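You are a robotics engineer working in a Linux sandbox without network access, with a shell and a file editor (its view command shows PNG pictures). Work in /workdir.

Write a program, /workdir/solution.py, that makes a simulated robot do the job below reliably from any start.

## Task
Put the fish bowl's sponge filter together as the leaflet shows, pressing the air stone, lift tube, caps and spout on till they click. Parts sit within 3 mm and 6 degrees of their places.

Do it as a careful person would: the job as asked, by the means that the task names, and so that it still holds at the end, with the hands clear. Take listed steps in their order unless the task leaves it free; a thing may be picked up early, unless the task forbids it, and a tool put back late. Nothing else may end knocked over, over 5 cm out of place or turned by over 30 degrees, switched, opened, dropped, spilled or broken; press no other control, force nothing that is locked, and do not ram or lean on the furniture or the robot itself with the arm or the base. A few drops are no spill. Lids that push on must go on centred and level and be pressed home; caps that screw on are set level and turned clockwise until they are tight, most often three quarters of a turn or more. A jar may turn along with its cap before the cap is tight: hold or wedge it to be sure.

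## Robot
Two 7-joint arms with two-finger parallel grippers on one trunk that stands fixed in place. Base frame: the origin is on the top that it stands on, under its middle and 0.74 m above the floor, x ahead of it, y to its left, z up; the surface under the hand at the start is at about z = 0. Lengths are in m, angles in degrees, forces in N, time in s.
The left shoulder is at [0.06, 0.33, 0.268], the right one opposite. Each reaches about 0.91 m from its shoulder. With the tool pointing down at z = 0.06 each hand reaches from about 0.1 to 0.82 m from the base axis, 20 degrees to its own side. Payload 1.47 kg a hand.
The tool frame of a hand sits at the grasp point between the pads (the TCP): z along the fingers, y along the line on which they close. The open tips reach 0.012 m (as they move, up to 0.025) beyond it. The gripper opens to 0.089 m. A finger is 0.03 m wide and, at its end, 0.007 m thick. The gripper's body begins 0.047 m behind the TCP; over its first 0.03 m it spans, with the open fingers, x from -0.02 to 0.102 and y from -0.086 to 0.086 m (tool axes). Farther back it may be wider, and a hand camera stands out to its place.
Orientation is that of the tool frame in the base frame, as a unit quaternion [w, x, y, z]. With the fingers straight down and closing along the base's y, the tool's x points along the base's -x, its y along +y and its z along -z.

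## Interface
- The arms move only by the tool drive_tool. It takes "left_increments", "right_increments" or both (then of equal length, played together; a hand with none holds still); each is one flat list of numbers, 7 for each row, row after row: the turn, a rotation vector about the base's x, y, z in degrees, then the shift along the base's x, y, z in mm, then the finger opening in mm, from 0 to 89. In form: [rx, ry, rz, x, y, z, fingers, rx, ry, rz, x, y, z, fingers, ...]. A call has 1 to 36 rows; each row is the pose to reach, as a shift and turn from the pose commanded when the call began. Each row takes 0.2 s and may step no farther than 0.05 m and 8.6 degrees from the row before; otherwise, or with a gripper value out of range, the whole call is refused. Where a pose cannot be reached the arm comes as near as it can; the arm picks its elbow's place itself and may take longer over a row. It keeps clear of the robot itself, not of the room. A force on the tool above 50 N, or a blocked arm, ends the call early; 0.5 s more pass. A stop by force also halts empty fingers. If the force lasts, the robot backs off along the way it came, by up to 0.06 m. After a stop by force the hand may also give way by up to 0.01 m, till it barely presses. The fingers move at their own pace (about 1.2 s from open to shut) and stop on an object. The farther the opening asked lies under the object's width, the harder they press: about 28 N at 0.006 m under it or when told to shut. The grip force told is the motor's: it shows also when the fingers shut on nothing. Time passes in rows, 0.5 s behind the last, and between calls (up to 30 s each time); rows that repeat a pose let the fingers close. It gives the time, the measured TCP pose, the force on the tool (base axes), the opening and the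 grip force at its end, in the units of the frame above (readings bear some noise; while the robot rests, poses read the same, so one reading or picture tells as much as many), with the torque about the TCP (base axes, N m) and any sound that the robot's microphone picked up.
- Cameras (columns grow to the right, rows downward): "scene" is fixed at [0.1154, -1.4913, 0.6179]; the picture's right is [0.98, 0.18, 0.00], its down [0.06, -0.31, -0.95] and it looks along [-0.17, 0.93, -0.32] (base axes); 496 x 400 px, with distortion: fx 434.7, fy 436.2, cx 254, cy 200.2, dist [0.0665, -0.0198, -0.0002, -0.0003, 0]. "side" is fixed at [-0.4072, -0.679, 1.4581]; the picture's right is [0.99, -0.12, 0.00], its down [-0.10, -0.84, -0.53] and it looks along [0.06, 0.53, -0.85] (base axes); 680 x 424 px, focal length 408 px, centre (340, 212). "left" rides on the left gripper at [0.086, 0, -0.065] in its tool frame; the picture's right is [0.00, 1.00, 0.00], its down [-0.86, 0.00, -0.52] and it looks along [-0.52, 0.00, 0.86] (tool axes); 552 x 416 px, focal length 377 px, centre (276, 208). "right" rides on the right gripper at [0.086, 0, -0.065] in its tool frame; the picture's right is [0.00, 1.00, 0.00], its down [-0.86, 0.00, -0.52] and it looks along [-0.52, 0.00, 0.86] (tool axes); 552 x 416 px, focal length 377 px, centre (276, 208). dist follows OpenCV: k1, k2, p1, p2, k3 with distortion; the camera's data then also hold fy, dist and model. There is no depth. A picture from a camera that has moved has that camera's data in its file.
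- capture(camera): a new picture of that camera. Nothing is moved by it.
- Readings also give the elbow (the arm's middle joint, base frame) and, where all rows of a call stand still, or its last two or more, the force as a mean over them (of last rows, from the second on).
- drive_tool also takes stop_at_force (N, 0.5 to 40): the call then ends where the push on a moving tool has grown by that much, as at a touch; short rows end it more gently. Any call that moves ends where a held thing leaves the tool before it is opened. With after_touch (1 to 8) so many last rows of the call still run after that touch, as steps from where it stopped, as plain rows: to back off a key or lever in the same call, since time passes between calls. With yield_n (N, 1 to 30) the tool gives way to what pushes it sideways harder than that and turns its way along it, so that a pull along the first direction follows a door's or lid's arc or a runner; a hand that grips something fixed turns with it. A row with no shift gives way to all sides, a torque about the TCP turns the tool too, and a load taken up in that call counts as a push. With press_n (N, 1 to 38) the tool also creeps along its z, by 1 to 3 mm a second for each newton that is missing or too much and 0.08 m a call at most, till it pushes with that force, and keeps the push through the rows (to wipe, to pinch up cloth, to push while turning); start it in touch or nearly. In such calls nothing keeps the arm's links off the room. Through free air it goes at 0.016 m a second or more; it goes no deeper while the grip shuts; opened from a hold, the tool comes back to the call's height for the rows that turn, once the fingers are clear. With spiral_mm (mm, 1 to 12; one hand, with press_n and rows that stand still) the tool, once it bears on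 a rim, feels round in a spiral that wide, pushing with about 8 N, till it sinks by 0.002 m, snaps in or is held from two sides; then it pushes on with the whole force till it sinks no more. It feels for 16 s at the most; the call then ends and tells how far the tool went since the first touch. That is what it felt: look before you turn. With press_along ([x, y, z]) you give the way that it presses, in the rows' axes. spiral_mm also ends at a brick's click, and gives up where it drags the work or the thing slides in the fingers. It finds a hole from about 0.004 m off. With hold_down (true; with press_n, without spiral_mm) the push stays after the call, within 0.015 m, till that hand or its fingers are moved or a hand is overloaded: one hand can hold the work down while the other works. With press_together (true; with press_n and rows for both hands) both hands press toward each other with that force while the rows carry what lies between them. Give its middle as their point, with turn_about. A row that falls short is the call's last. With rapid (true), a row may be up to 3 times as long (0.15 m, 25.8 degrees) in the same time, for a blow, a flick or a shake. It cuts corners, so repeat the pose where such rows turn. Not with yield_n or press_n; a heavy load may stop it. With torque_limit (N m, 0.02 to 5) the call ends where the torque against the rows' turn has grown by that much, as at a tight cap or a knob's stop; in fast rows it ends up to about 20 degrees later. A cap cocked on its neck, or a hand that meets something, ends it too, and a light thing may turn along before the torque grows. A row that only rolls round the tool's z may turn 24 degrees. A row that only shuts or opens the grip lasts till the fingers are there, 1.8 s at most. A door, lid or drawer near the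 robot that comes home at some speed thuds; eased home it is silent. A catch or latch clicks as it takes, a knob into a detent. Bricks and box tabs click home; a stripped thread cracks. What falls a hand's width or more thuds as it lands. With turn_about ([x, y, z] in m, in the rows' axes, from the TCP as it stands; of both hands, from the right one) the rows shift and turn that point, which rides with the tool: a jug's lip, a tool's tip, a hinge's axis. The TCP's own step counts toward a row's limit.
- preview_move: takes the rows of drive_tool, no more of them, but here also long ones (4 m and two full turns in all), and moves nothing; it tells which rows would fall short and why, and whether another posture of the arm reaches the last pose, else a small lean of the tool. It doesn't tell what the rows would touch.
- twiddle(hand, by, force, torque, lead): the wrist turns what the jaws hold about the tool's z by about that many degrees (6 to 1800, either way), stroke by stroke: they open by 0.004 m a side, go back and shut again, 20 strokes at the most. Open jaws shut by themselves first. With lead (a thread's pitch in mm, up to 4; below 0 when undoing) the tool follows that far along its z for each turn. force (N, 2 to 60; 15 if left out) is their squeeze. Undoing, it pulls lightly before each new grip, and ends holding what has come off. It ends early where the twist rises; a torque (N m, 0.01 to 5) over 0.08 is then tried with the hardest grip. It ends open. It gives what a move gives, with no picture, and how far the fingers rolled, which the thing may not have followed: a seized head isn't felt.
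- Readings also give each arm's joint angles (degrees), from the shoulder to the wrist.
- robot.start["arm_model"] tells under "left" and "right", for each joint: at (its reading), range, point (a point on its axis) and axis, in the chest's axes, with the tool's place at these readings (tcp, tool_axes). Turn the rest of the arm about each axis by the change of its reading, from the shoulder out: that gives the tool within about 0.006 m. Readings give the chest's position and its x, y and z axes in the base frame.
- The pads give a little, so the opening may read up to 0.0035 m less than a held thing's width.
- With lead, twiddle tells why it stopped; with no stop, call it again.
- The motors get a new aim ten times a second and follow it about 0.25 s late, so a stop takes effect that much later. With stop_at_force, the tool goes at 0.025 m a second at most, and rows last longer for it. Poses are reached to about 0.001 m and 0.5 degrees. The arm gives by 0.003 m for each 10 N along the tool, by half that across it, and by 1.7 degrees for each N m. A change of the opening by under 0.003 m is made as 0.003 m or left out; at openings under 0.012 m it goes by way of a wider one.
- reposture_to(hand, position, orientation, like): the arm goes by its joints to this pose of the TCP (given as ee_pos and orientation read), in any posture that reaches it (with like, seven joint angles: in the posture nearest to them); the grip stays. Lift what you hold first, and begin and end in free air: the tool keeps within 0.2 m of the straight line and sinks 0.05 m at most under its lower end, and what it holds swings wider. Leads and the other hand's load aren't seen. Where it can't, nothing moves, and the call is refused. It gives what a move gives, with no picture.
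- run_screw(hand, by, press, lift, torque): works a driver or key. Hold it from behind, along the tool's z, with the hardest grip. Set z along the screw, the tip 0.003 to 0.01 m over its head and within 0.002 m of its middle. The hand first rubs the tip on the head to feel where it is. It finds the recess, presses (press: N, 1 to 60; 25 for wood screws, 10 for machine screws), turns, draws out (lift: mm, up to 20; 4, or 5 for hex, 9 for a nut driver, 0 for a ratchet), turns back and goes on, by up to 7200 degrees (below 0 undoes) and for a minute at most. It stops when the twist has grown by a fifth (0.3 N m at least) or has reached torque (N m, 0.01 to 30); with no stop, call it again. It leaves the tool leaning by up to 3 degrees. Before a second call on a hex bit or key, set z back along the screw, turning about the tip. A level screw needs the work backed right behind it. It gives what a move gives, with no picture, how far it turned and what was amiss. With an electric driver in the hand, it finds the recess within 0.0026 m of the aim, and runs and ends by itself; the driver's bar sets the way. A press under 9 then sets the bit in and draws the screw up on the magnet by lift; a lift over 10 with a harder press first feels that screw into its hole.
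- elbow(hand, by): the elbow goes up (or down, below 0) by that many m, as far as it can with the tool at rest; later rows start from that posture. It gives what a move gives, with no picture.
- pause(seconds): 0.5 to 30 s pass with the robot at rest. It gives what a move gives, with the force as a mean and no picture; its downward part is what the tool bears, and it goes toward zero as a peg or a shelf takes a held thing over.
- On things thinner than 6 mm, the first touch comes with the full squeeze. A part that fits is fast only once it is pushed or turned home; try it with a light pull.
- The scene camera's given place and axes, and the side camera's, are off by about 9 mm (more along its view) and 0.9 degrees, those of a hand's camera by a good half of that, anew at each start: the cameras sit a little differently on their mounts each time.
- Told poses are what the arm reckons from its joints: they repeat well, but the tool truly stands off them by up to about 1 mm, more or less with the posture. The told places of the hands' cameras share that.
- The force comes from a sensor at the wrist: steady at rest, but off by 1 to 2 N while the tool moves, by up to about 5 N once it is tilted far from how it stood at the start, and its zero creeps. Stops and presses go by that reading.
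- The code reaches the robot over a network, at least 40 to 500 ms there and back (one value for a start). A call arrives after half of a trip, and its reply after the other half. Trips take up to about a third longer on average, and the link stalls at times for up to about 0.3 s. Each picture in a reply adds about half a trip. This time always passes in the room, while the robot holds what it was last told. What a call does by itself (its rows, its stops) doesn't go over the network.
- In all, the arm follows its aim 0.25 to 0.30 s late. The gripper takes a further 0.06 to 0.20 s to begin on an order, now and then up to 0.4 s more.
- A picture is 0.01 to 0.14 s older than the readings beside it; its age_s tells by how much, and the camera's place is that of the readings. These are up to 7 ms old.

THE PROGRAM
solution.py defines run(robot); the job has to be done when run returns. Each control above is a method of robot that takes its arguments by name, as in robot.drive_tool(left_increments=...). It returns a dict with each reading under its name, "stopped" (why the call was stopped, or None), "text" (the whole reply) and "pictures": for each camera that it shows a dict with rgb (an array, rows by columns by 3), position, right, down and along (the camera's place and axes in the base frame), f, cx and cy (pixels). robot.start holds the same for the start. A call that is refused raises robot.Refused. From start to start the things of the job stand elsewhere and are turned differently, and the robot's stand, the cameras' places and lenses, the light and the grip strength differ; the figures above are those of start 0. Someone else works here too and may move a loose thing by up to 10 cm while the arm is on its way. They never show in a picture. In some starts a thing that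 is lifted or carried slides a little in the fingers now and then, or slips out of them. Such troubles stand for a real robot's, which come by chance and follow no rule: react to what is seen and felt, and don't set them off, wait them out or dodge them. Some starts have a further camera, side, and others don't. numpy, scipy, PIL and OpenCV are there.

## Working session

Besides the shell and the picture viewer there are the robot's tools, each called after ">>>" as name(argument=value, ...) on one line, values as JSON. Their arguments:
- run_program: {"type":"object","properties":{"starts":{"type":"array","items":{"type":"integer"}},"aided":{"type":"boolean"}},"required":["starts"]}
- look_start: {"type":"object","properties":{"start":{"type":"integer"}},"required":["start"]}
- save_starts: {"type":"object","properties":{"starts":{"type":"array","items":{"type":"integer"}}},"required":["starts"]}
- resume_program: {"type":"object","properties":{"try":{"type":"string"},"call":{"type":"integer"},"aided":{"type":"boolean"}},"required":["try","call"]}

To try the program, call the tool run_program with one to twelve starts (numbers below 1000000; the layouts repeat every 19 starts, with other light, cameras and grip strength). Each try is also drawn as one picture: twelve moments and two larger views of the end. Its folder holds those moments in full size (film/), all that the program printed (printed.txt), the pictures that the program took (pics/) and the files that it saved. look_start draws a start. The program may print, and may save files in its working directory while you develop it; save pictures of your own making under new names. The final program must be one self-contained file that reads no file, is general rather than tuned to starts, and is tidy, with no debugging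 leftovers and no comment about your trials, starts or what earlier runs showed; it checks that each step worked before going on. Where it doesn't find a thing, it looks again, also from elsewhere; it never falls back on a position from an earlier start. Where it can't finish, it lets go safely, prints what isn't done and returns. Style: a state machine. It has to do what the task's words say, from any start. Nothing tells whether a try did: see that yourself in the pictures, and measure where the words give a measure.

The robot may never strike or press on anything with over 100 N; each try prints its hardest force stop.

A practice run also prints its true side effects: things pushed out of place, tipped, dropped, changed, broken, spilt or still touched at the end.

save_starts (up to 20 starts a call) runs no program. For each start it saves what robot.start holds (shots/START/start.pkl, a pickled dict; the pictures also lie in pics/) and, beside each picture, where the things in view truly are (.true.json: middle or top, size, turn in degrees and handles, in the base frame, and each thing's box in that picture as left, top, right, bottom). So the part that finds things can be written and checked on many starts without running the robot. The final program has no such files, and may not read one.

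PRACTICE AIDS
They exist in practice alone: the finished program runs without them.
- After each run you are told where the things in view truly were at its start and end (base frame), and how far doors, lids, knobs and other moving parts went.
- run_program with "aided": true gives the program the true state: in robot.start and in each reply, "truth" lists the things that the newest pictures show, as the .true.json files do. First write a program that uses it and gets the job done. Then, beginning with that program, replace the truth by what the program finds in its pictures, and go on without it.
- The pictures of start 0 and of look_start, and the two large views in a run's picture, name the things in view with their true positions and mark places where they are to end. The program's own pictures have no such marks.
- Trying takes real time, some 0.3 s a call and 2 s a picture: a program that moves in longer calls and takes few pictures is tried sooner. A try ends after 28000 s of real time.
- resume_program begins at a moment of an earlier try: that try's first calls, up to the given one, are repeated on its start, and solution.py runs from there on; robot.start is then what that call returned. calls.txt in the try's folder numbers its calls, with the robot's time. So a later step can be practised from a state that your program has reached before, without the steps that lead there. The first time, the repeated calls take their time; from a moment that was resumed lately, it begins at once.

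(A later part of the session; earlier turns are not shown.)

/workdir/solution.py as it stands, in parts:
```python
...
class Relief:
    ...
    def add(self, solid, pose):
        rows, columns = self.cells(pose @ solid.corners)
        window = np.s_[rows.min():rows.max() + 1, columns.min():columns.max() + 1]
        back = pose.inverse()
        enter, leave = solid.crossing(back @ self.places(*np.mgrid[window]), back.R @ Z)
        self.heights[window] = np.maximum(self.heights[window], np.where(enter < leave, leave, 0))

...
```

```bash
cd /workdir && cp solution.py /tmp/final_041.py && rm -rf /tmp/src_041 && cp -r src /tmp/src_041 && cat > /tmp/undef.py <<'E'
import ast, builtins, symtable, sys, re
src=open('solution.py').read()
top=symtable.symtable(src,'s','exec')
defined={s.get_name() for s in top.get_symbols() if s.is_assigned() or s.is_imported() or s.is_namespace()}
used=set()
def walk(t):
    for s in t.get_symbols():
        if s.is_global() and s.is_referenced():
            used.add(s.get_name())
            if s.get_name() not in defined and not hasattr(builtins,s.get_name()): print('undefined',s.get_name(),t.get_name())
        if t.get_type()=='function' and s.is_local() and s.is_assigned() and not s.is_referenced() and not s.get_name().startswith('_') and not s.is_parameter():
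            if not any(c.lookup(s.get_name()).is_free() for c in t.get_children() if s.get_name() in c.get_identifiers()):
                print('unused local',s.get_name(),t.get_name())
    for c in t.get_children(): walk(c)
walk(top)
print('unused globals',sorted(n for n in defined-used if len(re.findall(r'\b'+n+r'\b',src))<2))
tree=ast.parse(src)
for n in ast.walk(tree):
    if isinstance(n,ast.FunctionDef) and not n.name.startswith('__') and len(re.findall(r'\b'+n.name+r'\b',src))<2: print('unused def',n.name)
E
python3 /tmp/undef.py; diff /tmp/final_037.py solution.py | head -200
```

```text
unused local hit skin
unused local shift pinched
unused local tip finger_solids
unused local half finger_solids
unused local tip link_solids
unused local half link_solids
unused local outline link_solids
unused local side link_solids
unused local tip tip_skin
unused local cells gaps
unused local skin raised
unused local height unwind
unused local eye outline
unused local k genexpr
unused local rolls attitudes
unused local facing marking
unused local band marking
unused local stats blob_middles
unused local middles blob_middles
unused local y mat_edge
unused local line find_leaflet
unused local point face_inlet
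unused local centre find_assembly
unused local pose seat_goals
unused local onward goals_on
unused local rolls rest_goals
unused local attitudes makeshift_goals
unused local facing view_pairs
unused local target survey
unused local sway survey
unused local top push
unused globals []
unused def survey
unused def sort_out
unused def choose
unused def inspect
unused def make_room
unused def clear_away
unused def align
unused def thread
unused def reseat
unused def true_up
unused def twist
unused def review
unused def recover
unused def give_up
1359a1360,1368
>     def rise_of(self, things, view):
>         """How far fitted things stand above their places in a view."""
>         others, found = [other for other in self.things() if other not in things], []
>         for rise in (0, 0.005, 0.01, 0.015):
>             moved = [Thing(thing.kind, thing.pose.shifted(rise * Z)) for thing in things]
>             support = fit(moved, [view], others, spread_of([0.0005, 0.0005, 0.002], [1, 1, 0]), FINE_RADII)
>             found.append((support - 0.12 * (rise > 0), moved[0].pose.p[2] - things[0].pose.p[2]))
>         return max(found)[1]
> 
1370a1380,1384
>     def could_lean(self, thing):
>         """Whether there is a step in the ground, or a neighbour, for a thing to lean on."""
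>         relief, cells = self.relief(but=thing), Relief.cells(thing.pose @ kind_skin(thing.kind))
>         return relief.grown(0.004)[cells].max() - relief.heights[cells].min() > 0.002
> 
1372,1373c1386,1387
<         """Takes out the little tilt and height that a fit leaves on a thing which rests on the ground."""
<         axis = thing.pose.axis
---
>         """Takes out the tilt and height that a fit leaves on a thing which rests on the ground."""
>         axis, most = thing.pose.axis, 7 if self.could_lean(thing) else 22
1375c1389
<             if angle(axis, rest) < 7:
---
>             if angle(axis, rest) < most:
1546a1561,1562
>         from_other_arm = np.linalg.norm((body - hand.chain.shoulder * [1, -1, 1])[:, :2], axis=1).min()
>         nearness.append(0.8 * max(0.0, 0.145 - from_other_arm))
1797a1814
>     RESEAT = auto()
2209c2226
<         """Measures the held part and its seat in one picture."""
---
>         """Measures the held part and its seat in one picture. Tells how surely the part was measured."""
2211c2228
<         self.measure_load(view)
---
>         sureness = self.measure_load(view)
2222a2240
>         return sureness
2233c2251
<         self.hand.move(self.hand.pose.shifted(max(0.005, self.seat.depth + 0.01 - self.way_left()) * Z), 0.004)
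---
>         self.hand.move(self.hand.pose.shifted(max(0.005, self.seat.depth + 0.008 - self.way_left()) * Z), 0.004)
2237c2255,2258
<         """Holds the part over its seat till a picture shows the two in line."""
---
>         """Holds the part over its seat till a picture shows the two in line.
> 
>         A part that may sit crooked in the fingers could wedge on a strainer, so it is taken anew.
>         """
2244c2265,2267
<             self.measure_seat()
---
>             if self.measure_seat() < 0.5 and self.seat.goes_on is STRAINER and self.lays < 2:
>                 self.plan_to_put_away()
>                 return State.SET_DOWN
2298a2322,2339
>     def draws_strainer(self, view):
>         """Whether the strainer, which only stands in its hole, has come up with the held part."""
>         if not self.at_seat or self.seat.goes_on is not STRAINER or self.way_left() > self.seat.depth + 0.018:
>             return False
>         column = [seat.part for seat in self.seats if seat.part and seat.side == self.seat.side]
>         return self.bench.rise_of(column, view) > 0.004
> 
>     def reseat(self):
>         """The part is on its strainer after all: lowers the two till the strainer stands in its hole again."""
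>         hand = self.hand
>         hand.sink(self.way_left(), 0.02, 6)
>         hand.load.pose = hand.load.pose.shifted(min(0, self.seat.depth - 0.003 - self.way_left()) * hand.pose.R[2])
>         if self.tries < 4:
>             return State.PRESS
>         self.let_go()
>         self.withdraw(0.03 + self.seat.kind.bite)
>         return State.CHECK
> 
2454c2495
<         planner, held = self.planner(), self.hand.load
---
>         planner, held, self.at_seat = self.planner(), self.hand.load, False
2469c2510,2513
<         self.tries += 1 if self.measure_load(hand.look()) > 0.4 else 2
---
>         view = hand.look()
>         self.tries += 1 if self.measure_load(view) > 0.4 else 2
>         if self.draws_strainer(view):
>             return State.RESEAT
2471c2515
<             if not bench.refit_assembly([hand.look()]):
---
>             if not bench.refit_assembly([view]):
2475d2518
<         self.at_seat = False
```

>>> run_program(starts=[130,131,132,133,134,135,136,137,138,139,140,141])

```text
start 130: the program ran to its end; ended at 1472 s after 807 calls; force stops 0; side effects: none; picture: runs/041_start130/film.png
truly, at the start (base frame, m): strainer tube middle [0.315, 0.18, 0.055], turned -90.0 degrees; coarse filter sponge middle [0.165, 0.069, 0.025], turned 95.0 degrees; fine filter sponge middle [0.336, -0.156, 0.025], turned -147.0 degrees; strainer tube middle [0.255, 0.18, 0.055], turned -90.0 degrees; coarse filter sponge middle [0.197, 0.253, 0.025], turned 148.0 degrees; fine filter sponge middle [0.187, -0.144, 0.025], turned -169.0 degrees; lift tube middle [0.315, -0.03, 0.058], turned -90.0 degrees; filter spout middle [0.221, -0.079, 0.023], turned 66.0 degrees; strainer cap middle [0.131, 0.134, 0.007], turned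 55.0 degrees; strainer cap middle [0.285, 0.341, 0.013], turned 75.0 degrees; filter leaflet middle [0.49, 0.015, 0.133], turned -91.0 degrees; candle holder leaflet middle [0.504, 0.675, 0.133], turned -90.0 degrees; drip dish middle [0.35, 0.47, 0.016], turned -90.0 degrees; candle cup middle [0.34, 0.395, 0.026], turned -90.0 degrees; drip dish middle [0.265, 0.47, 0.016], turned -90.0 degrees; candle cup middle [0.26, 0.395, 0.026], turned -90.0 degrees
truly, at the end (base frame, m): coarse filter sponge middle [0.28, 0.11, 0.051], turned 64.0 degrees; fine filter sponge middle [0.28, 0.041, 0.082], turned 111.0 degrees; strainer tube middle [0.28, 0.109, 0.061], turned -179.0 degrees; coarse filter sponge middle [0.28, 0.041, 0.051], turned 106.0 degrees; fine filter sponge middle [0.281, 0.11, 0.082], turned 165.0 degrees; lift tube middle [0.28, 0.075, 0.082], turned 134.0 degrees; filter spout middle [0.272, 0.076, 0.137], turned -91.0 degrees; strainer cap middle [0.28, 0.041, 0.105], turned -62.0 degrees; strainer cap middle [0.28, 0.109, 0.105], turned -106.0 degrees; pink candle middle [0.17, 0.638, 0.059], turned -90.0 degrees; crystal ball middle [0.18, 0.88, 0.028], turned -90.0 degrees; crystal ball middle [0.26, 0.88, 0.028], turned -90.0 degrees; green candle middle [0.17, 0.593, 0.059], turned -90.0 degrees; candle holder base middle [0.3, 0.675, 0.105], turned -90.0 degrees; dark green work board middle [0.26, 0.675, 0.005], turned -90.0 degrees; cream candle middle [0.17, 0.548, 0.059], turned -90.0 degrees
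air stone fitted
lift tube fitted
strainer tube fitted
strainer tube fitted
coarse sponge fitted
coarse sponge fitted
fine sponge fitted
fine sponge fitted
align: the right arm was stopped on its way
recover: the cap is no longer between the fingers
cap fitted
inspect: the cap is not where it was seen
align: the right arm was stopped on its way
recover: the cap is no longer between the fingers
check: the cap is not in its place
inspect: the cap is not where it was seen
cap fitted
spout fitted
the filter is put together

start 131: the program ran to its end; ended at 796 s after 448 calls; force stops 0; side effects: none; picture: runs/041_start131/film.png
truly, at the start (base frame, m): strainer tube middle [0.415, 0.23, 0.055], turned -90.0 degrees; coarse filter sponge middle [0.229, 0.282, 0.02], turned -28.0 degrees; fine filter sponge middle [0.416, -0.117, 0.025], turned 28.0 degrees; strainer tube middle [0.355, 0.23, 0.055], turned -90.0 degrees; coarse filter sponge middle [0.292, 0.159, 0.025], turned 32.0 degrees; fine filter sponge middle [0.275, 0.081, 0.025], turned 134.0 degrees; air stone middle [0.337, -0.027, 0.014], turned -119.0 degrees; lift tube middle [0.415, 0.02, 0.058], turned -90.0 degrees; filter spout middle [0.269, 0.003, 0.023], turned 28.0 degrees; strainer cap middle [0.31, 0.26, 0.016], turned -80.0 degrees; strainer cap middle [0.446, 0.289, 0.016], turned -178.0 degrees; pink candle middle [0.27, 0.688, 0.059], turned -90.0 degrees; green candle middle [0.27, 0.643, 0.059], turned -90.0 degrees; cream candle middle [0.27, 0.598, 0.059], turned -90.0 degrees; candle block middle [0.27, 0.643, 0.022], turned -90.0 degrees; spool spacer middle [0.27, 0.75, 0.016], turned -90.0 degrees
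truly, at the end (base frame, m): strainer tube middle [0.38, 0.091, 0.061], turned -100.0 degrees; coarse filter sponge middle [0.381, 0.092, 0.051], turned -90.0 degrees; fine filter sponge middle [0.381, 0.091, 0.082], turned -166.0 degrees; strainer tube middle [0.38, 0.16, 0.061], turned -179.0 degrees; coarse filter sponge middle [0.381, 0.16, 0.051], turned 18.0 degrees; fine filter sponge middle [0.381, 0.16, 0.082], turned 31.0 degrees; lift tube middle [0.38, 0.126, 0.082], turned 75.0 degrees; filter spout middle [0.372, 0.125, 0.137], turned -89.0 degrees; strainer cap middle [0.38, 0.16, 0.105], turned 10.0 degrees; strainer cap middle [0.38, 0.091, 0.105], turned -178.0 degrees; pink candle middle [0.27, 0.688, 0.059], turned -90.0 degrees; green candle middle [0.27, 0.643, 0.059], turned -90.0 degrees; cream candle middle [0.27, 0.598, 0.059], turned -90.0 degrees; crystal ball middle [0.28, 0.93, 0.028], turned -90.0 degrees; candle block middle [0.27, 0.643, 0.022], turned -90.0 degrees; dark green work board middle [0.36, 0.725, 0.005], turned -90.0 degrees
air stone fitted
lift tube fitted
strainer tube fitted
strainer tube fitted
coarse sponge fitted
coarse sponge fitted
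fine sponge fitted
fine sponge fitted
cap fitted
cap fitted
spout fitted
the filter is put together

start 132: the program ran to its end; ended at 783 s after 479 calls; force stops 0; side effects: none; picture: runs/041_start132/film.png
truly, at the start (base frame, m): strainer tube middle [0.415, 0.08, 0.055], turned -90.0 degrees; coarse filter sponge middle [0.271, 0.086, 0.025], turned -128.0 degrees; fine filter sponge middle [0.4, -0.187, 0.025], turned -15.0 degrees; strainer tube middle [0.355, 0.08, 0.055], turned -90.0 degrees; coarse filter sponge middle [0.354, 0.231, 0.025], turned -24.0 degrees; fine filter sponge middle [0.269, -0.213, 0.025], turned -116.0 degrees; air stone middle [0.306, -0.068, 0.014], turned -109.0 degrees; lift tube middle [0.415, -0.13, 0.058], turned -90.0 degrees; filter spout middle [0.281, -0.109, 0.023], turned 61.0 degrees; strainer cap middle [0.443, 0.248, 0.016], turned 88.0 degrees; strainer cap middle [0.459, 0.076, 0.016], turned -6.0 degrees; filter leaflet middle [0.601, -0.046, 0.133], turned -89.0 degrees; filter foot middle [0.386, -0.025, 0.028], turned -90.0 degrees; beige work board middle [0.36, -0.025, 0.014], turned -90.0 degrees; candle cup middle [0.36, 0.295, 0.026], turned -90.0 degrees; candle cup middle [0.44, 0.295, 0.026], turned -90.0 degrees
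truly, at the end (base frame, m): strainer tube middle [0.38, -0.059, 0.061], turned -15.0 degrees; coarse filter sponge middle [0.38, 0.009, 0.051], turned 60.0 degrees; fine filter sponge middle [0.38, 0.009, 0.082], turned -120.0 degrees; strainer tube middle [0.38, 0.009, 0.061], turned 168.0 degrees; coarse filter sponge middle [0.38, -0.058, 0.051], turned -67.0 degrees; fine filter sponge middle [0.38, -0.058, 0.082], turned 62.0 degrees; lift tube middle [0.38, -0.025, 0.082], turned 91.0 degrees; filter spout middle [0.372, -0.025, 0.137], turned -90.0 degrees; strainer cap middle [0.38, -0.059, 0.105], turned 73.0 degrees; strainer cap middle [0.38, 0.009, 0.105], turned -112.0 degrees; crystal ball middle [0.28, 0.78, 0.028], turned -90.0 degrees; crystal ball middle [0.36, 0.78, 0.028], turned -90.0 degrees; pink candle middle [0.27, 0.538, 0.059], turned -90.0 degrees; green candle middle [0.27, 0.493, 0.059], turned -90.0 degrees; crystal ball middle [0.44, 0.78, 0.028], turned -90.0 degrees
air stone fitted
lift tube fitted
strainer tube fitted
strainer tube fitted
coarse sponge fitted
coarse sponge fitted
fine sponge fitted
fine sponge fitted
cap fitted
cap fitted
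spout fitted
the filter is put together

start 133: the program ran to its end; ended at 901 s after 525 calls; force stops 0; side effects: none; picture: runs/041_start133/film.png
truly, at the start (base frame, m): strainer tube middle [0.365, 0.13, 0.055], turned -90.0 degrees; coarse filter sponge middle [0.265, 0.26, 0.025], turned -8.0 degrees; fine filter sponge middle [0.435, -0.252, 0.016], turned -29.0 degrees; strainer tube middle [0.305, 0.13, 0.055], turned -90.0 degrees; coarse filter sponge middle [0.19, 0.21, 0.022], turned -113.0 degrees; fine filter sponge middle [0.182, 0.002, 0.02], turned 103.0 degrees; lift tube middle [0.365, -0.08, 0.058], turned -90.0 degrees; filter spout middle [0.169, -0.091, 0.011], turned -115.0 degrees; strainer cap middle [0.248, -0.149, 0.016], turned -167.0 degrees; filter leaflet middle [0.549, 0.078, 0.133], turned -88.0 degrees; filter foot middle [0.336, 0.025, 0.028], turned -90.0 degrees; beige work board middle [0.31, 0.025, 0.014], turned -90.0 degrees; candle cup middle [0.39, 0.345, 0.026], turned -90.0 degrees; candle cup middle [0.31, 0.345, 0.026], turned -90.0 degrees; drip dish middle [0.4, 0.42, 0.016], turned -90.0 degrees; candle cup middle [0.23, 0.345, 0.026], turned -90.0 degrees
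truly, at the end (base frame, m): strainer tube middle [0.33, -0.008, 0.061], turned -9.0 degrees; coarse filter sponge middle [0.33, 0.06, 0.082], turned 121.0 degrees; fine filter sponge middle [0.435, -0.252, 0.016], turned -29.0 degrees; strainer tube middle [0.33, 0.059, 0.061], turned -6.0 degrees; coarse filter sponge middle [0.33, 0.06, 0.051], turned -40.0 degrees; fine filter sponge middle [0.182, 0.002, 0.02], turned 105.0 degrees; lift tube middle [0.33, 0.026, 0.082], turned 90.0 degrees; filter spout middle [0.169, -0.091, 0.011], turned -115.0 degrees; strainer cap middle [0.328, 0.298, 0.016], turned 124.0 degrees; strainer cap middle [0.248, -0.149, 0.016], turned -167.0 degrees; crystal ball middle [0.23, 0.83, 0.028], turned -90.0 degrees; pink candle middle [0.22, 0.588, 0.059], turned -90.0 degrees; crystal ball middle [0.31, 0.83, 0.028], turned -90.0 degrees; crystal ball middle [0.39, 0.83, 0.028], turned -90.0 degrees; dark green work board middle [0.31, 0.625, 0.005], turned -90.0 degrees; candle block middle [0.22, 0.543, 0.022], turned -90.0 degrees
air stone fitted
lift tube fitted
strainer tube fitted
strainer tube fitted
thread: the coarse sponge does not go on
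recover: the coarse sponge is no longer between the fingers
check: the coarse sponge is not in its place
thread: the coarse sponge does not go on
pick: the coarse sponge is no longer under the hand
inspect: the coarse sponge is not where it was seen
inspect: the coarse sponge is not where it was seen
not done: coarse sponge, coarse sponge, fine sponge, fine sponge, cap, cap, spout

start 134: the program ran to its end; ended at 926 s after 548 calls; force stops 0; side effects: none; picture: runs/041_start134/film.png
truly, at the start (base frame, m): strainer tube middle [0.415, 0.08, 0.055], turned -90.0 degrees; coarse filter sponge middle [0.342, 0.195, 0.025], turned 54.0 degrees; fine filter sponge middle [0.447, -0.189, 0.025], turned -9.0 degrees; strainer tube middle [0.355, 0.08, 0.055], turned -90.0 degrees; coarse filter sponge middle [0.264, 0.207, 0.025], turned -128.0 degrees; fine filter sponge middle [0.239, -0.265, 0.021], turned 76.0 degrees; air stone middle [0.234, 0.035, 0.005], turned 62.0 degrees; lift tube middle [0.415, -0.13, 0.058], turned -90.0 degrees; filter spout middle [0.278, 0.1, 0.023], turned 58.0 degrees; strainer cap middle [0.267, -0.049, 0.016], turned -71.0 degrees; strainer cap middle [0.311, 0.047, 0.016], turned 78.0 degrees; candle cup middle [0.36, 0.295, 0.026], turned -90.0 degrees; filter foot middle [0.386, -0.025, 0.028], turned -90.0 degrees; candle cup middle [0.28, 0.295, 0.026], turned -90.0 degrees; candle cup middle [0.44, 0.295, 0.026], turned -90.0 degrees; filter leaflet middle [0.598, 0.008, 0.133], turned -89.0 degrees
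truly, at the end (base frame, m): strainer tube middle [0.378, -0.059, 0.061], turned -11.0 degrees; coarse filter sponge middle [0.38, 0.009, 0.051], turned 177.0 degrees; fine filter sponge middle [0.38, 0.009, 0.082], turned 171.0 degrees; strainer tube middle [0.38, 0.009, 0.061], turned 167.0 degrees; coarse filter sponge middle [0.379, -0.06, 0.051], turned -57.0 degrees; fine filter sponge middle [0.378, -0.06, 0.082], turned -60.0 degrees; lift tube middle [0.379, -0.025, 0.082], turned 90.0 degrees; filter spout middle [0.371, -0.025, 0.137], turned -90.0 degrees; strainer cap middle [0.378, -0.059, 0.105], turned -156.0 degrees; strainer cap middle [0.38, 0.009, 0.105], turned -29.0 degrees; crystal ball middle [0.28, 0.78, 0.028], turned -90.0 degrees; pink candle middle [0.27, 0.538, 0.059], turned -90.0 degrees; green candle middle [0.27, 0.493, 0.059], turned -90.0 degrees; crystal ball middle [0.44, 0.78, 0.028], turned -90.0 degrees
air stone fitted
lift tube fitted
strainer tube fitted
strainer tube fitted
coarse sponge fitted
coarse sponge fitted
fine sponge fitted
fine sponge fitted
cap fitted
cap fitted
spout fitted
the filter is put together

start 135: the program ran to its end; ended at 830 s after 510 calls; force stops 0; side effects: none; picture: runs/041_start135/film.png
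truly, at the start (base frame, m): strainer tube middle [0.315, 0.18, 0.055], turned -90.0 degrees; coarse filter sponge middle [0.17, 0.263, 0.025], turned 6.0 degrees; fine filter sponge middle [0.268, -0.197, 0.021], turned -113.0 degrees; strainer tube middle [0.255, 0.18, 0.055], turned -90.0 degrees; coarse filter sponge middle [0.13, 0.157, 0.02], turned 81.0 degrees; fine filter sponge middle [0.261, -0.043, 0.025], turned -23.0 degrees; air stone middle [0.189, -0.143, 0.014], turned 56.0 degrees; lift tube middle [0.315, -0.03, 0.058], turned -90.0 degrees; filter spout middle [0.188, 0.069, 0.023], turned 68.0 degrees; strainer cap middle [0.131, -0.027, 0.007], turned 120.0 degrees; strainer cap middle [0.362, 0.246, 0.016], turned -106.0 degrees; filter leaflet middle [0.495, 0.071, 0.133], turned -90.0 degrees; second window handle middle [0.678, 0.357, 0.537], turned to 0.0 degrees (shut 0.0, open 90.0); candle cup middle [0.34, 0.395, 0.026], turned -90.0 degrees; filter foot middle [0.286, 0.075, 0.028], turned -90.0 degrees; drip dish middle [0.35, 0.47, 0.016], turned -90.0 degrees
truly, at the end (base frame, m): strainer tube middle [0.277, 0.042, 0.061], turned 168.0 degrees; coarse filter sponge middle [0.277, 0.042, 0.051], turned -52.0 degrees; fine filter sponge middle [0.277, 0.042, 0.082], turned 103.0 degrees; coarse filter sponge middle [0.279, 0.109, 0.051], turned -170.0 degrees; fine filter sponge middle [0.28, 0.11, 0.082], turned 119.0 degrees; lift tube middle [0.278, 0.076, 0.082], turned -135.0 degrees; filter spout middle [0.27, 0.076, 0.137], turned -92.0 degrees; strainer cap middle [0.277, 0.042, 0.105], turned 29.0 degrees; strainer cap middle [0.28, 0.11, 0.105], turned 147.0 degrees; pink candle middle [0.17, 0.638, 0.059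], turned -90.0 degrees; crystal ball middle [0.18, 0.88, 0.028], turned -90.0 degrees; crystal ball middle [0.26, 0.88, 0.028], turned -90.0 degrees; green candle middle [0.17, 0.593, 0.059], turned -90.0 degrees; candle holder base middle [0.3, 0.675, 0.105], turned -90.0 degrees; dark green work board middle [0.26, 0.675, 0.005], turned -90.0 degrees; cream candle middle [0.17, 0.548, 0.059], turned -90.0 degrees
truly, parts that move: second window handle turns from 0 (shut) to 90 (open) degrees: 0 at the start, 0 to 0 on the way, 0 at the end
air stone fitted
lift tube fitted
strainer tube fitted
strainer tube fitted
coarse sponge fitted
coarse sponge fitted
fine sponge fitted
fine sponge fitted
cap fitted
cap fitted
spout fitted
the filter is put together

start 136: the program ran to its end; ended at 1071 s after 632 calls; force stops 0; side effects: none; picture: runs/041_start136/film.png
truly, at the start (base frame, m): strainer tube middle [0.315, 0.08, 0.055], turned -90.0 degrees; coarse filter sponge middle [0.356, 0.241, 0.025], turned -101.0 degrees; fine filter sponge middle [0.309, -0.307, 0.02], turned 136.0 degrees; strainer tube middle [0.255, 0.08, 0.055], turned -90.0 degrees; coarse filter sponge middle [0.197, 0.184, 0.025], turned -101.0 degrees; fine filter sponge middle [0.13, -0.056, 0.02], turned -142.0 degrees; lift tube middle [0.315, -0.13, 0.058], turned -90.0 degrees; filter spout middle [0.24, -0.131, 0.023], turned -111.0 degrees; strainer cap middle [0.13, 0.018, 0.007], turned -55.0 degrees; strainer cap middle [0.18, -0.163, 0.016], turned -167.0 degrees; filter leaflet middle [0.5, -0.072, 0.133], turned -88.0 degrees; filter foot middle [0.286, -0.025, 0.028], turned -90.0 degrees; beige work board middle [0.26, -0.025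, 0.014], turned -90.0 degrees; candle cup middle [0.34, 0.295, 0.026], turned -90.0 degrees; candle cup middle [0.26, 0.295, 0.026], turned -90.0 degrees; second window handle middle [0.679, 0.257, 0.537], turned to 0.0 degrees (shut 0.0, open 90.0)
truly, at the end (base frame, m): strainer tube middle [0.28, -0.059, 0.061], turned -13.0 degrees; coarse filter sponge middle [0.28, -0.059, 0.051], turned -151.0 degrees; fine filter sponge middle [0.28, -0.059, 0.082], turned -31.0 degrees; strainer tube middle [0.281, 0.009, 0.061], turned 46.0 degrees; coarse filter sponge middle [0.281, 0.009, 0.051], turned 20.0 degrees; fine filter sponge middle [0.281, 0.009, 0.082], turned -49.0 degrees; lift tube middle [0.28, -0.025, 0.082], turned 94.0 degrees; filter spout middle [0.272, -0.025, 0.137], turned -91.0 degrees; strainer cap middle [0.281, 0.009, 0.105], turned 34.0 degrees; strainer cap middle [0.28, -0.059, 0.105], turned 127.0 degrees; crystal ball middle [0.18, 0.78, 0.028], turned -90.0 degrees; crystal ball middle [0.26, 0.78, 0.028], turned -90.0 degrees; crystal ball middle [0.34, 0.78, 0.028], turned -90.0 degrees; pink candle middle [0.17, 0.538, 0.059], turned -90.0 degrees; green candle middle [0.17, 0.493, 0.059], turned -90.0 degrees; candle holder base middle [0.3, 0.575, 0.105], turned -90.0 degrees
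truly, parts that move: second window handle turns from 0 (shut) to 90 (open) degrees: 0 at the start, 0 to 0 on the way, 0 at the end
set_down: the left arm was stopped on its way
recover: the air stone is no longer between the fingers
air stone fitted
lift tube fitted
thread: the strainer tube does not go on
strainer tube fitted
strainer tube fitted
coarse sponge fitted
coarse sponge fitted
fine sponge fitted
fine sponge fitted
cap fitted
cap fitted
pick: the hand was stopped as it rose
recover: the spout is no longer between the fingers
spout fitted
the filter is put together

start 137: the program ran to its end; ended at 1099 s after 601 calls; force stops 0; side effects: none; picture: runs/041_start137/film.png
truly, at the start (base frame, m): strainer tube middle [0.315, 0.18, 0.055], turned -90.0 degrees; coarse filter sponge middle [0.333, 0.301, 0.025], turned -151.0 degrees; fine filter sponge middle [0.326, -0.104, 0.025], turned -109.0 degrees; strainer tube middle [0.255, 0.18, 0.055], turned -90.0 degrees; coarse filter sponge middle [0.218, 0.282, 0.025], turned 111.0 degrees; fine filter sponge middle [0.22, -0.152, 0.025], turned -38.0 degrees; air stone middle [0.162, -0.072, 0.014], turned -11.0 degrees; lift tube middle [0.315, -0.03, 0.058], turned -90.0 degrees; filter spout middle [0.128, -0.045, 0.011], turned -79.0 degrees; strainer cap middle [0.171, 0.166, 0.016], turned -112.0 degrees; strainer cap middle [0.145, 0.113, 0.013], turned -171.0 degrees; candle cup middle [0.34, 0.395, 0.026], turned -90.0 degrees; drip dish middle [0.35, 0.47, 0.016], turned -90.0 degrees; candle cup middle [0.26, 0.395, 0.026], turned -90.0 degrees; drip dish middle [0.265, 0.47, 0.016], turned -90.0 degrees; candle holder leaflet middle [0.504, 0.675, 0.133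], turned -90.0 degrees
truly, at the end (base frame, m): strainer tube middle [0.281, 0.042, 0.061], turned -173.0 degrees; coarse filter sponge middle [0.281, 0.042, 0.051], turned -31.0 degrees; fine filter sponge middle [0.281, 0.109, 0.082], turned -1.0 degrees; strainer tube middle [0.281, 0.11, 0.061], turned 180.0 degrees; coarse filter sponge middle [0.281, 0.109, 0.051], turned -93.0 degrees; fine filter sponge middle [0.281, 0.042, 0.082], turned -153.0 degrees; lift tube middle [0.281, 0.076, 0.082], turned 149.0 degrees; filter spout middle [0.273, 0.076, 0.137], turned -92.0 degrees; strainer cap middle [0.281, 0.11, 0.105], turned -60.0 degrees; strainer cap middle [0.281, 0.042, 0.105], turned 106.0 degrees; pink candle middle [0.17, 0.638, 0.059], turned -90.0 degrees; crystal ball middle [0.18, 0.88, 0.028], turned -90.0 degrees; crystal ball middle [0.26, 0.88, 0.028], turned -90.0 degrees; green candle middle [0.17, 0.593, 0.059], turned -90.0 degrees; candle holder base middle [0.3, 0.675, 0.105], turned -90.0 degrees; dark green work board middle [0.26, 0.675, 0.005], turned -90.0 degrees
align: the air stone is far out of line with its seat
check: the air stone is not in its place
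air stone fitted
lift tube fitted
strainer tube fitted
strainer tube fitted
coarse sponge fitted
coarse sponge fitted
fine sponge fitted
fine sponge fitted
cap fitted
cap fitted
spout fitted
the filter is put together

start 138: the program ran to its end; ended at 895 s after 520 calls; force stops 0; side effects: none; picture: runs/041_start138/film.png
truly, at the start (base frame, m): strainer tube middle [0.365, 0.13, 0.055], turned -90.0 degrees; coarse filter sponge middle [0.369, 0.198, 0.025], turned 91.0 degrees; fine filter sponge middle [0.418, -0.254, 0.02], turned 49.0 degrees; strainer tube middle [0.305, 0.13, 0.055], turned -90.0 degrees; coarse filter sponge middle [0.246, 0.283, 0.025], turned -9.0 degrees; fine filter sponge middle [0.182, -0.092, 0.02], turned -132.0 degrees; air stone middle [0.301, -0.209, 0.014], turned -139.0 degrees; lift tube middle [0.365, -0.08, 0.058], turned -90.0 degrees; filter spout middle [0.242, -0.01, 0.023], turned 127.0 degrees; strainer cap middle [0.218, 0.142, 0.016], turned -179.0 degrees; strainer cap middle [0.4, 0.297, 0.012], turned 63.0 degrees; filter leaflet middle [0.552, 0.01, 0.133], turned -91.0 degrees; filter foot middle [0.336, 0.025, 0.028], turned -90.0 degrees; beige work board middle [0.31, 0.025, 0.014], turned -90.0 degrees; candle cup middle [0.31, 0.345, 0.026], turned -90.0 degrees; candle cup middle [0.39, 0.345, 0.026], turned -90.0 degrees
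truly, at the end (base frame, m): strainer tube middle [0.329, -0.009, 0.061], turned -15.0 degrees; coarse filter sponge middle [0.33, 0.059, 0.051], turned 105.0 degrees; fine filter sponge middle [0.329, -0.008, 0.082], turned -120.0 degrees; strainer tube middle [0.33, 0.059, 0.061], turned 10.0 degrees; coarse filter sponge middle [0.329, -0.008, 0.051], turned -17.0 degrees; fine filter sponge middle [0.329, 0.059, 0.082], turned -46.0 degrees; air stone middle [0.33, 0.025, 0.052], turned -136.0 degrees; lift tube middle [0.33, 0.025, 0.082], turned 90.0 degrees; filter spout middle [0.321, 0.025, 0.137], turned -90.0 degrees; strainer cap middle [0.33, 0.059, 0.105], turned 76.0 degrees; strainer cap middle [0.329, -0.009, 0.105], turned 96.0 degrees; crystal ball middle [0.23, 0.83, 0.028], turned -90.0 degrees; crystal ball middle [0.31, 0.83, 0.028], turned -90.0 degrees; crystal ball middle [0.39, 0.83, 0.028], turned -90.0 degrees; dark green work board middle [0.31, 0.625, 0.005], turned -90.0 degrees; candle block middle [0.22, 0.543, 0.022], turned -90.0 degrees
air stone fitted
lift tube fitted
strainer tube fitted
strainer tube fitted
coarse sponge fitted
coarse sponge fitted
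fine sponge fitted
fine sponge fitted
cap fitted
cap fitted
spout fitted
the filter is put together

start 139: the program ran to its end; ended at 1006 s after 497 calls; force stops 0; side effects: none; picture: runs/041_start139/film.png
truly, at the start (base frame, m): strainer tube middle [0.415, 0.13, 0.055], turned -90.0 degrees; coarse filter sponge middle [0.382, 0.283, 0.025], turned 142.0 degrees; fine filter sponge middle [0.484, -0.245, 0.02], turned -44.0 degrees; strainer tube middle [0.355, 0.13, 0.055], turned -90.0 degrees; coarse filter sponge middle [0.272, 0.223, 0.025], turned 162.0 degrees; fine filter sponge middle [0.23, 0.121, 0.02], turned -151.0 degrees; air stone middle [0.257, -0.252, 0.005], turned 91.0 degrees; lift tube middle [0.415, -0.08, 0.058], turned -90.0 degrees; filter spout middle [0.302, 0.001, 0.023], turned -165.0 degrees; strainer cap middle [0.462, 0.163, 0.016], turned 40.0 degrees; filter leaflet middle [0.604, 0.048, 0.133], turned -87.0 degrees; candle cup middle [0.44, 0.345, 0.026], turned -90.0 degrees; filter foot middle [0.386, 0.025, 0.028], turned -90.0 degrees; candle cup middle [0.36, 0.345, 0.026], turned -90.0 degrees; beige work board middle [0.36, 0.025, 0.014], turned -90.0 degrees; candle cup middle [0.28, 0.345, 0.026], turned -90.0 degrees
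truly, at the end (base frame, m): strainer tube middle [0.382, -0.008, 0.061], turned 10.0 degrees; coarse filter sponge middle [0.382, -0.008, 0.051], turned 120.0 degrees; fine filter sponge middle [0.382, -0.008, 0.082], turned 76.0 degrees; strainer tube middle [0.381, 0.059, 0.061], turned 179.0 degrees; coarse filter sponge middle [0.381, 0.059, 0.051], turned -90.0 degrees; fine filter sponge middle [0.381, 0.06, 0.082], turned -64.0 degrees; air stone middle [0.381, 0.025, 0.052], turned 170.0 degrees; lift tube middle [0.381, 0.025, 0.082], turned 2.0 degrees; filter spout middle [0.373, 0.025, 0.137], turned -89.0 degrees; strainer cap middle [0.382, -0.008, 0.105], turned -180.0 degrees; crystal ball middle [0.28, 0.83, 0.028], turned -90.0 degrees; pink candle middle [0.27, 0.588, 0.059], turned -90.0 degrees; crystal ball middle [0.36, 0.83, 0.028], turned -90.0 degrees; green candle middle [0.27, 0.543, 0.059], turned -90.0 degrees; candle block middle [0.27, 0.543, 0.022], turned -90.0 degrees; cream candle middle [0.27, 0.498, 0.059], turned -90.0 degrees
air stone fitted
lift tube fitted
strainer tube fitted
strainer tube fitted
coarse sponge fitted
coarse sponge fitted
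fine sponge fitted
fine sponge fitted
cap fitted
cap fitted
spout fitted
the filter is put together

start 140: the program ran to its end; ended at 1547 s after 770 calls; force stops 0; side effects: none; picture: runs/041_start140/film.png
truly, at the start (base frame, m): strainer tube middle [0.415, 0.23, 0.055], turned -90.0 degrees; coarse filter sponge middle [0.227, 0.361, 0.02], turned 95.0 degrees; fine filter sponge middle [0.369, -0.131, 0.025], turned -118.0 degrees; strainer tube middle [0.355, 0.23, 0.055], turned -90.0 degrees; coarse filter sponge middle [0.369, 0.35, 0.025], turned 95.0 degrees; fine filter sponge middle [0.231, 0.191, 0.02], turned 26.0 degrees; air stone middle [0.485, 0.283, 0.005], turned -65.0 degrees; lift tube middle [0.415, 0.02, 0.058], turned -90.0 degrees; filter spout middle [0.219, -0.093, 0.011], turned -92.0 degrees; strainer cap middle [0.3, 0.107, 0.016], turned 86.0 degrees; strainer cap middle [0.468, 0.35, 0.016], turned -158.0 degrees; candle cup middle [0.44, 0.445, 0.026], turned -90.0 degrees; candle cup middle [0.36, 0.445, 0.026], turned -90.0 degrees; drip dish middle [0.45, 0.52, 0.016], turned -90.0 degrees; drip dish middle [0.365, 0.52, 0.016], turned -90.0 degrees; candle cup middle [0.28, 0.445, 0.026], turned -90.0 degrees
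truly, at the end (base frame, m): strainer tube middle [0.381, 0.091, 0.061], turned 45.0 degrees; coarse filter sponge middle [0.381, 0.092, 0.051], turned 74.0 degrees; fine filter sponge middle [0.381, 0.092, 0.082], turned 20.0 degrees; strainer tube middle [0.381, 0.159, 0.061], turned 165.0 degrees; coarse filter sponge middle [0.381, 0.16, 0.051], turned 153.0 degrees; fine filter sponge middle [0.381, 0.16, 0.082], turned 112.0 degrees; lift tube middle [0.381, 0.125, 0.082], turned 80.0 degrees; filter spout middle [0.372, 0.125, 0.137], turned -89.0 degrees; strainer cap middle [0.381, 0.159, 0.105], turned 2.0 degrees; strainer cap middle [0.381, 0.091, 0.105], turned 150.0 degrees; pink candle middle [0.27, 0.688, 0.059], turned -90.0 degrees; green candle middle [0.27, 0.643, 0.059], turned -90.0 degrees; cream candle middle [0.27, 0.598, 0.059], turned -90.0 degrees; crystal ball middle [0.28, 0.93, 0.028], turned -90.0 degrees; candle block middle [0.27, 0.643, 0.022], turned -90.0 degrees; dark green work board middle [0.36, 0.725, 0.005], turned -90.0 degrees
set_down: the right arm was stopped on its way
recover: the air stone is no longer between the fingers
air stone fitted
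lift tube fitted
strainer tube fitted
strainer tube fitted
coarse sponge fitted
coarse sponge fitted
fine sponge fitted
fine sponge fitted
cap fitted
inspect: the cap is not where it was seen
cap fitted
spout fitted
the filter is put together

start 141: the program ran to its end; ended at 1121 s after 644 calls; force stops 0; side effects: none; picture: runs/041_start141/film.png
truly, at the start (base frame, m): strainer tube middle [0.415, 0.13, 0.055], turned -90.0 degrees; coarse filter sponge middle [0.305, -0.033, 0.025], turned -8.0 degrees; fine filter sponge middle [0.453, -0.133, 0.025], turned 51.0 degrees; strainer tube middle [0.355, 0.13, 0.055], turned -90.0 degrees; coarse filter sponge middle [0.379, 0.195, 0.025], turned -36.0 degrees; fine filter sponge middle [0.253, -0.196, 0.025], turned 129.0 degrees; lift tube middle [0.415, -0.08, 0.058], turned -90.0 degrees; filter spout middle [0.366, -0.26, 0.011], turned 45.0 degrees; strainer cap middle [0.262, 0.069, 0.016], turned 19.0 degrees; strainer cap middle [0.243, 0.149, 0.013], turned -113.0 degrees; filter leaflet middle [0.603, 0.022, 0.133], turned -88.0 degrees; candle cup middle [0.44, 0.345, 0.026], turned -90.0 degrees; candle cup middle [0.36, 0.345, 0.026], turned -90.0 degrees; candle cup middle [0.28, 0.345, 0.026], turned -90.0 degrees; filter foot middle [0.386, 0.025, 0.028], turned -90.0 degrees; drip dish middle [0.45, 0.42, 0.016], turned -90.0 degrees
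truly, at the end (base frame, m): strainer tube middle [0.378, -0.007, 0.061], turned -17.0 degrees; coarse filter sponge middle [0.382, 0.061, 0.051], turned -147.0 degrees; fine filter sponge middle [0.382, 0.061, 0.082], turned -129.0 degrees; strainer tube middle [0.381, 0.061, 0.061], turned 161.0 degrees; coarse filter sponge middle [0.378, -0.006, 0.051], turned -30.0 degrees; fine filter sponge middle [0.378, -0.006, 0.082], turned -51.0 degrees; lift tube middle [0.38, 0.027, 0.082], turned 90.0 degrees; filter spout middle [0.371, 0.027, 0.137], turned -91.0 degrees; strainer cap middle [0.381, 0.061, 0.105], turned -4.0 degrees; strainer cap middle [0.378, -0.007, 0.105], turned 177.0 degrees; crystal ball middle [0.28, 0.83, 0.028], turned -90.0 degrees; pink candle middle [0.27, 0.588, 0.059], turned -90.0 degrees; crystal ball middle [0.36, 0.83, 0.028], turned -90.0 degrees; candle block middle [0.27, 0.543, 0.022], turned -90.0 degrees; cream candle middle [0.27, 0.498, 0.059], turned -90.0 degrees; dark green work board middle [0.36, 0.625, 0.005], turned -90.0 degrees
air stone fitted
lift tube fitted
strainer tube fitted
strainer tube fitted
coarse sponge fitted
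inspect: the coarse sponge is not where it was seen
coarse sponge fitted
fine sponge fitted
fine sponge fitted
align: the cap is far out of line with its seat
cap fitted
cap fitted
spout fitted
the filter is put together
```

```bash
cd /workdir && cat dev/end.py && OMP_NUM_THREADS=1 python3 dev/end.py 041; ls runs/041_start133; ls runs/041_start133/pics | wc -l; head -5 runs/041_start133/calls.txt | cut -c1-300
```

```text
# end.py RUN : montage of each try's last picture, and the last logged truth if any
import sys,glob,pickle,os,numpy as np
from PIL import Image,ImageDraw
runs=sorted(glob.glob(f'/workdir/runs/{sys.argv[1]}_start*'),key=lambda r:int(r.split('start')[1])); ims=[]
for r in runs:
    fs=sorted(glob.glob(r+'/pics/*.png'),key=lambda f:int(os.path.basename(f).split('_')[0]))
    for f in fs[-int(sys.argv[2]) if len(sys.argv)>2 else -1:]:
        im=Image.open(f).convert('RGB').crop((156,70,396,330)).resize((300,325),Image.LANCZOS); im=im.point(lambda v:min(255,int(255*(v/255)**.75))); ImageDraw.Draw(im).text((3,3),r.split('_')[-1],fill=(255,255,0)); ims.append(im)
    if os.path.exists(r+'/views.pk'):
        f=open(r+'/views.pk','rb'); M=[]
        while True:
            try: M.append(pickle.load(f))
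            except EOFError: break
        T={(t['name'],round(t['centre'][1]*100)):t for m in M[-2:] for t in m['truth'] or []}.values()
        foot=[t for t in T if t['name']=='filter foot']
        if foot: print(r.split('/')[-1],'foot',foot[0]['yaw'],sorted({(t['name'].split()[0 if 'sponge' in t['name'] or 'tube' in t['name'] else 1][:4],round(t['centre'][2]*1000),int(np.sign(round((t['centre'][1]-foot[0]['centre'][1])*50))))+((t['yaw'],) if 'spout' in t['name'] else ()) for t in T if t['name'] in('air stone','lift tube','strainer tube','coarse filter sponge','fine filter sponge','strainer cap','filter spout')}).__repr__().replace("'",'').replace(', ',' '))
C=6 if len(ims)>8 else 4; M=Image.new('RGB',(300*C,325*((len(ims)+C-1)//C)))
for k,i in enumerate(ims): M.paste(i,(k%C*300,k//C*325))
M.save('/tmp/end.png')
calls.txt
film
film.png
pics
printed.txt
solution.py
212
1 0.1 s preview_move
2 5.0 s drive_tool
3 8.7 s drive_tool
4 8.8 s preview_move
5 13.7 s drive_tool
```

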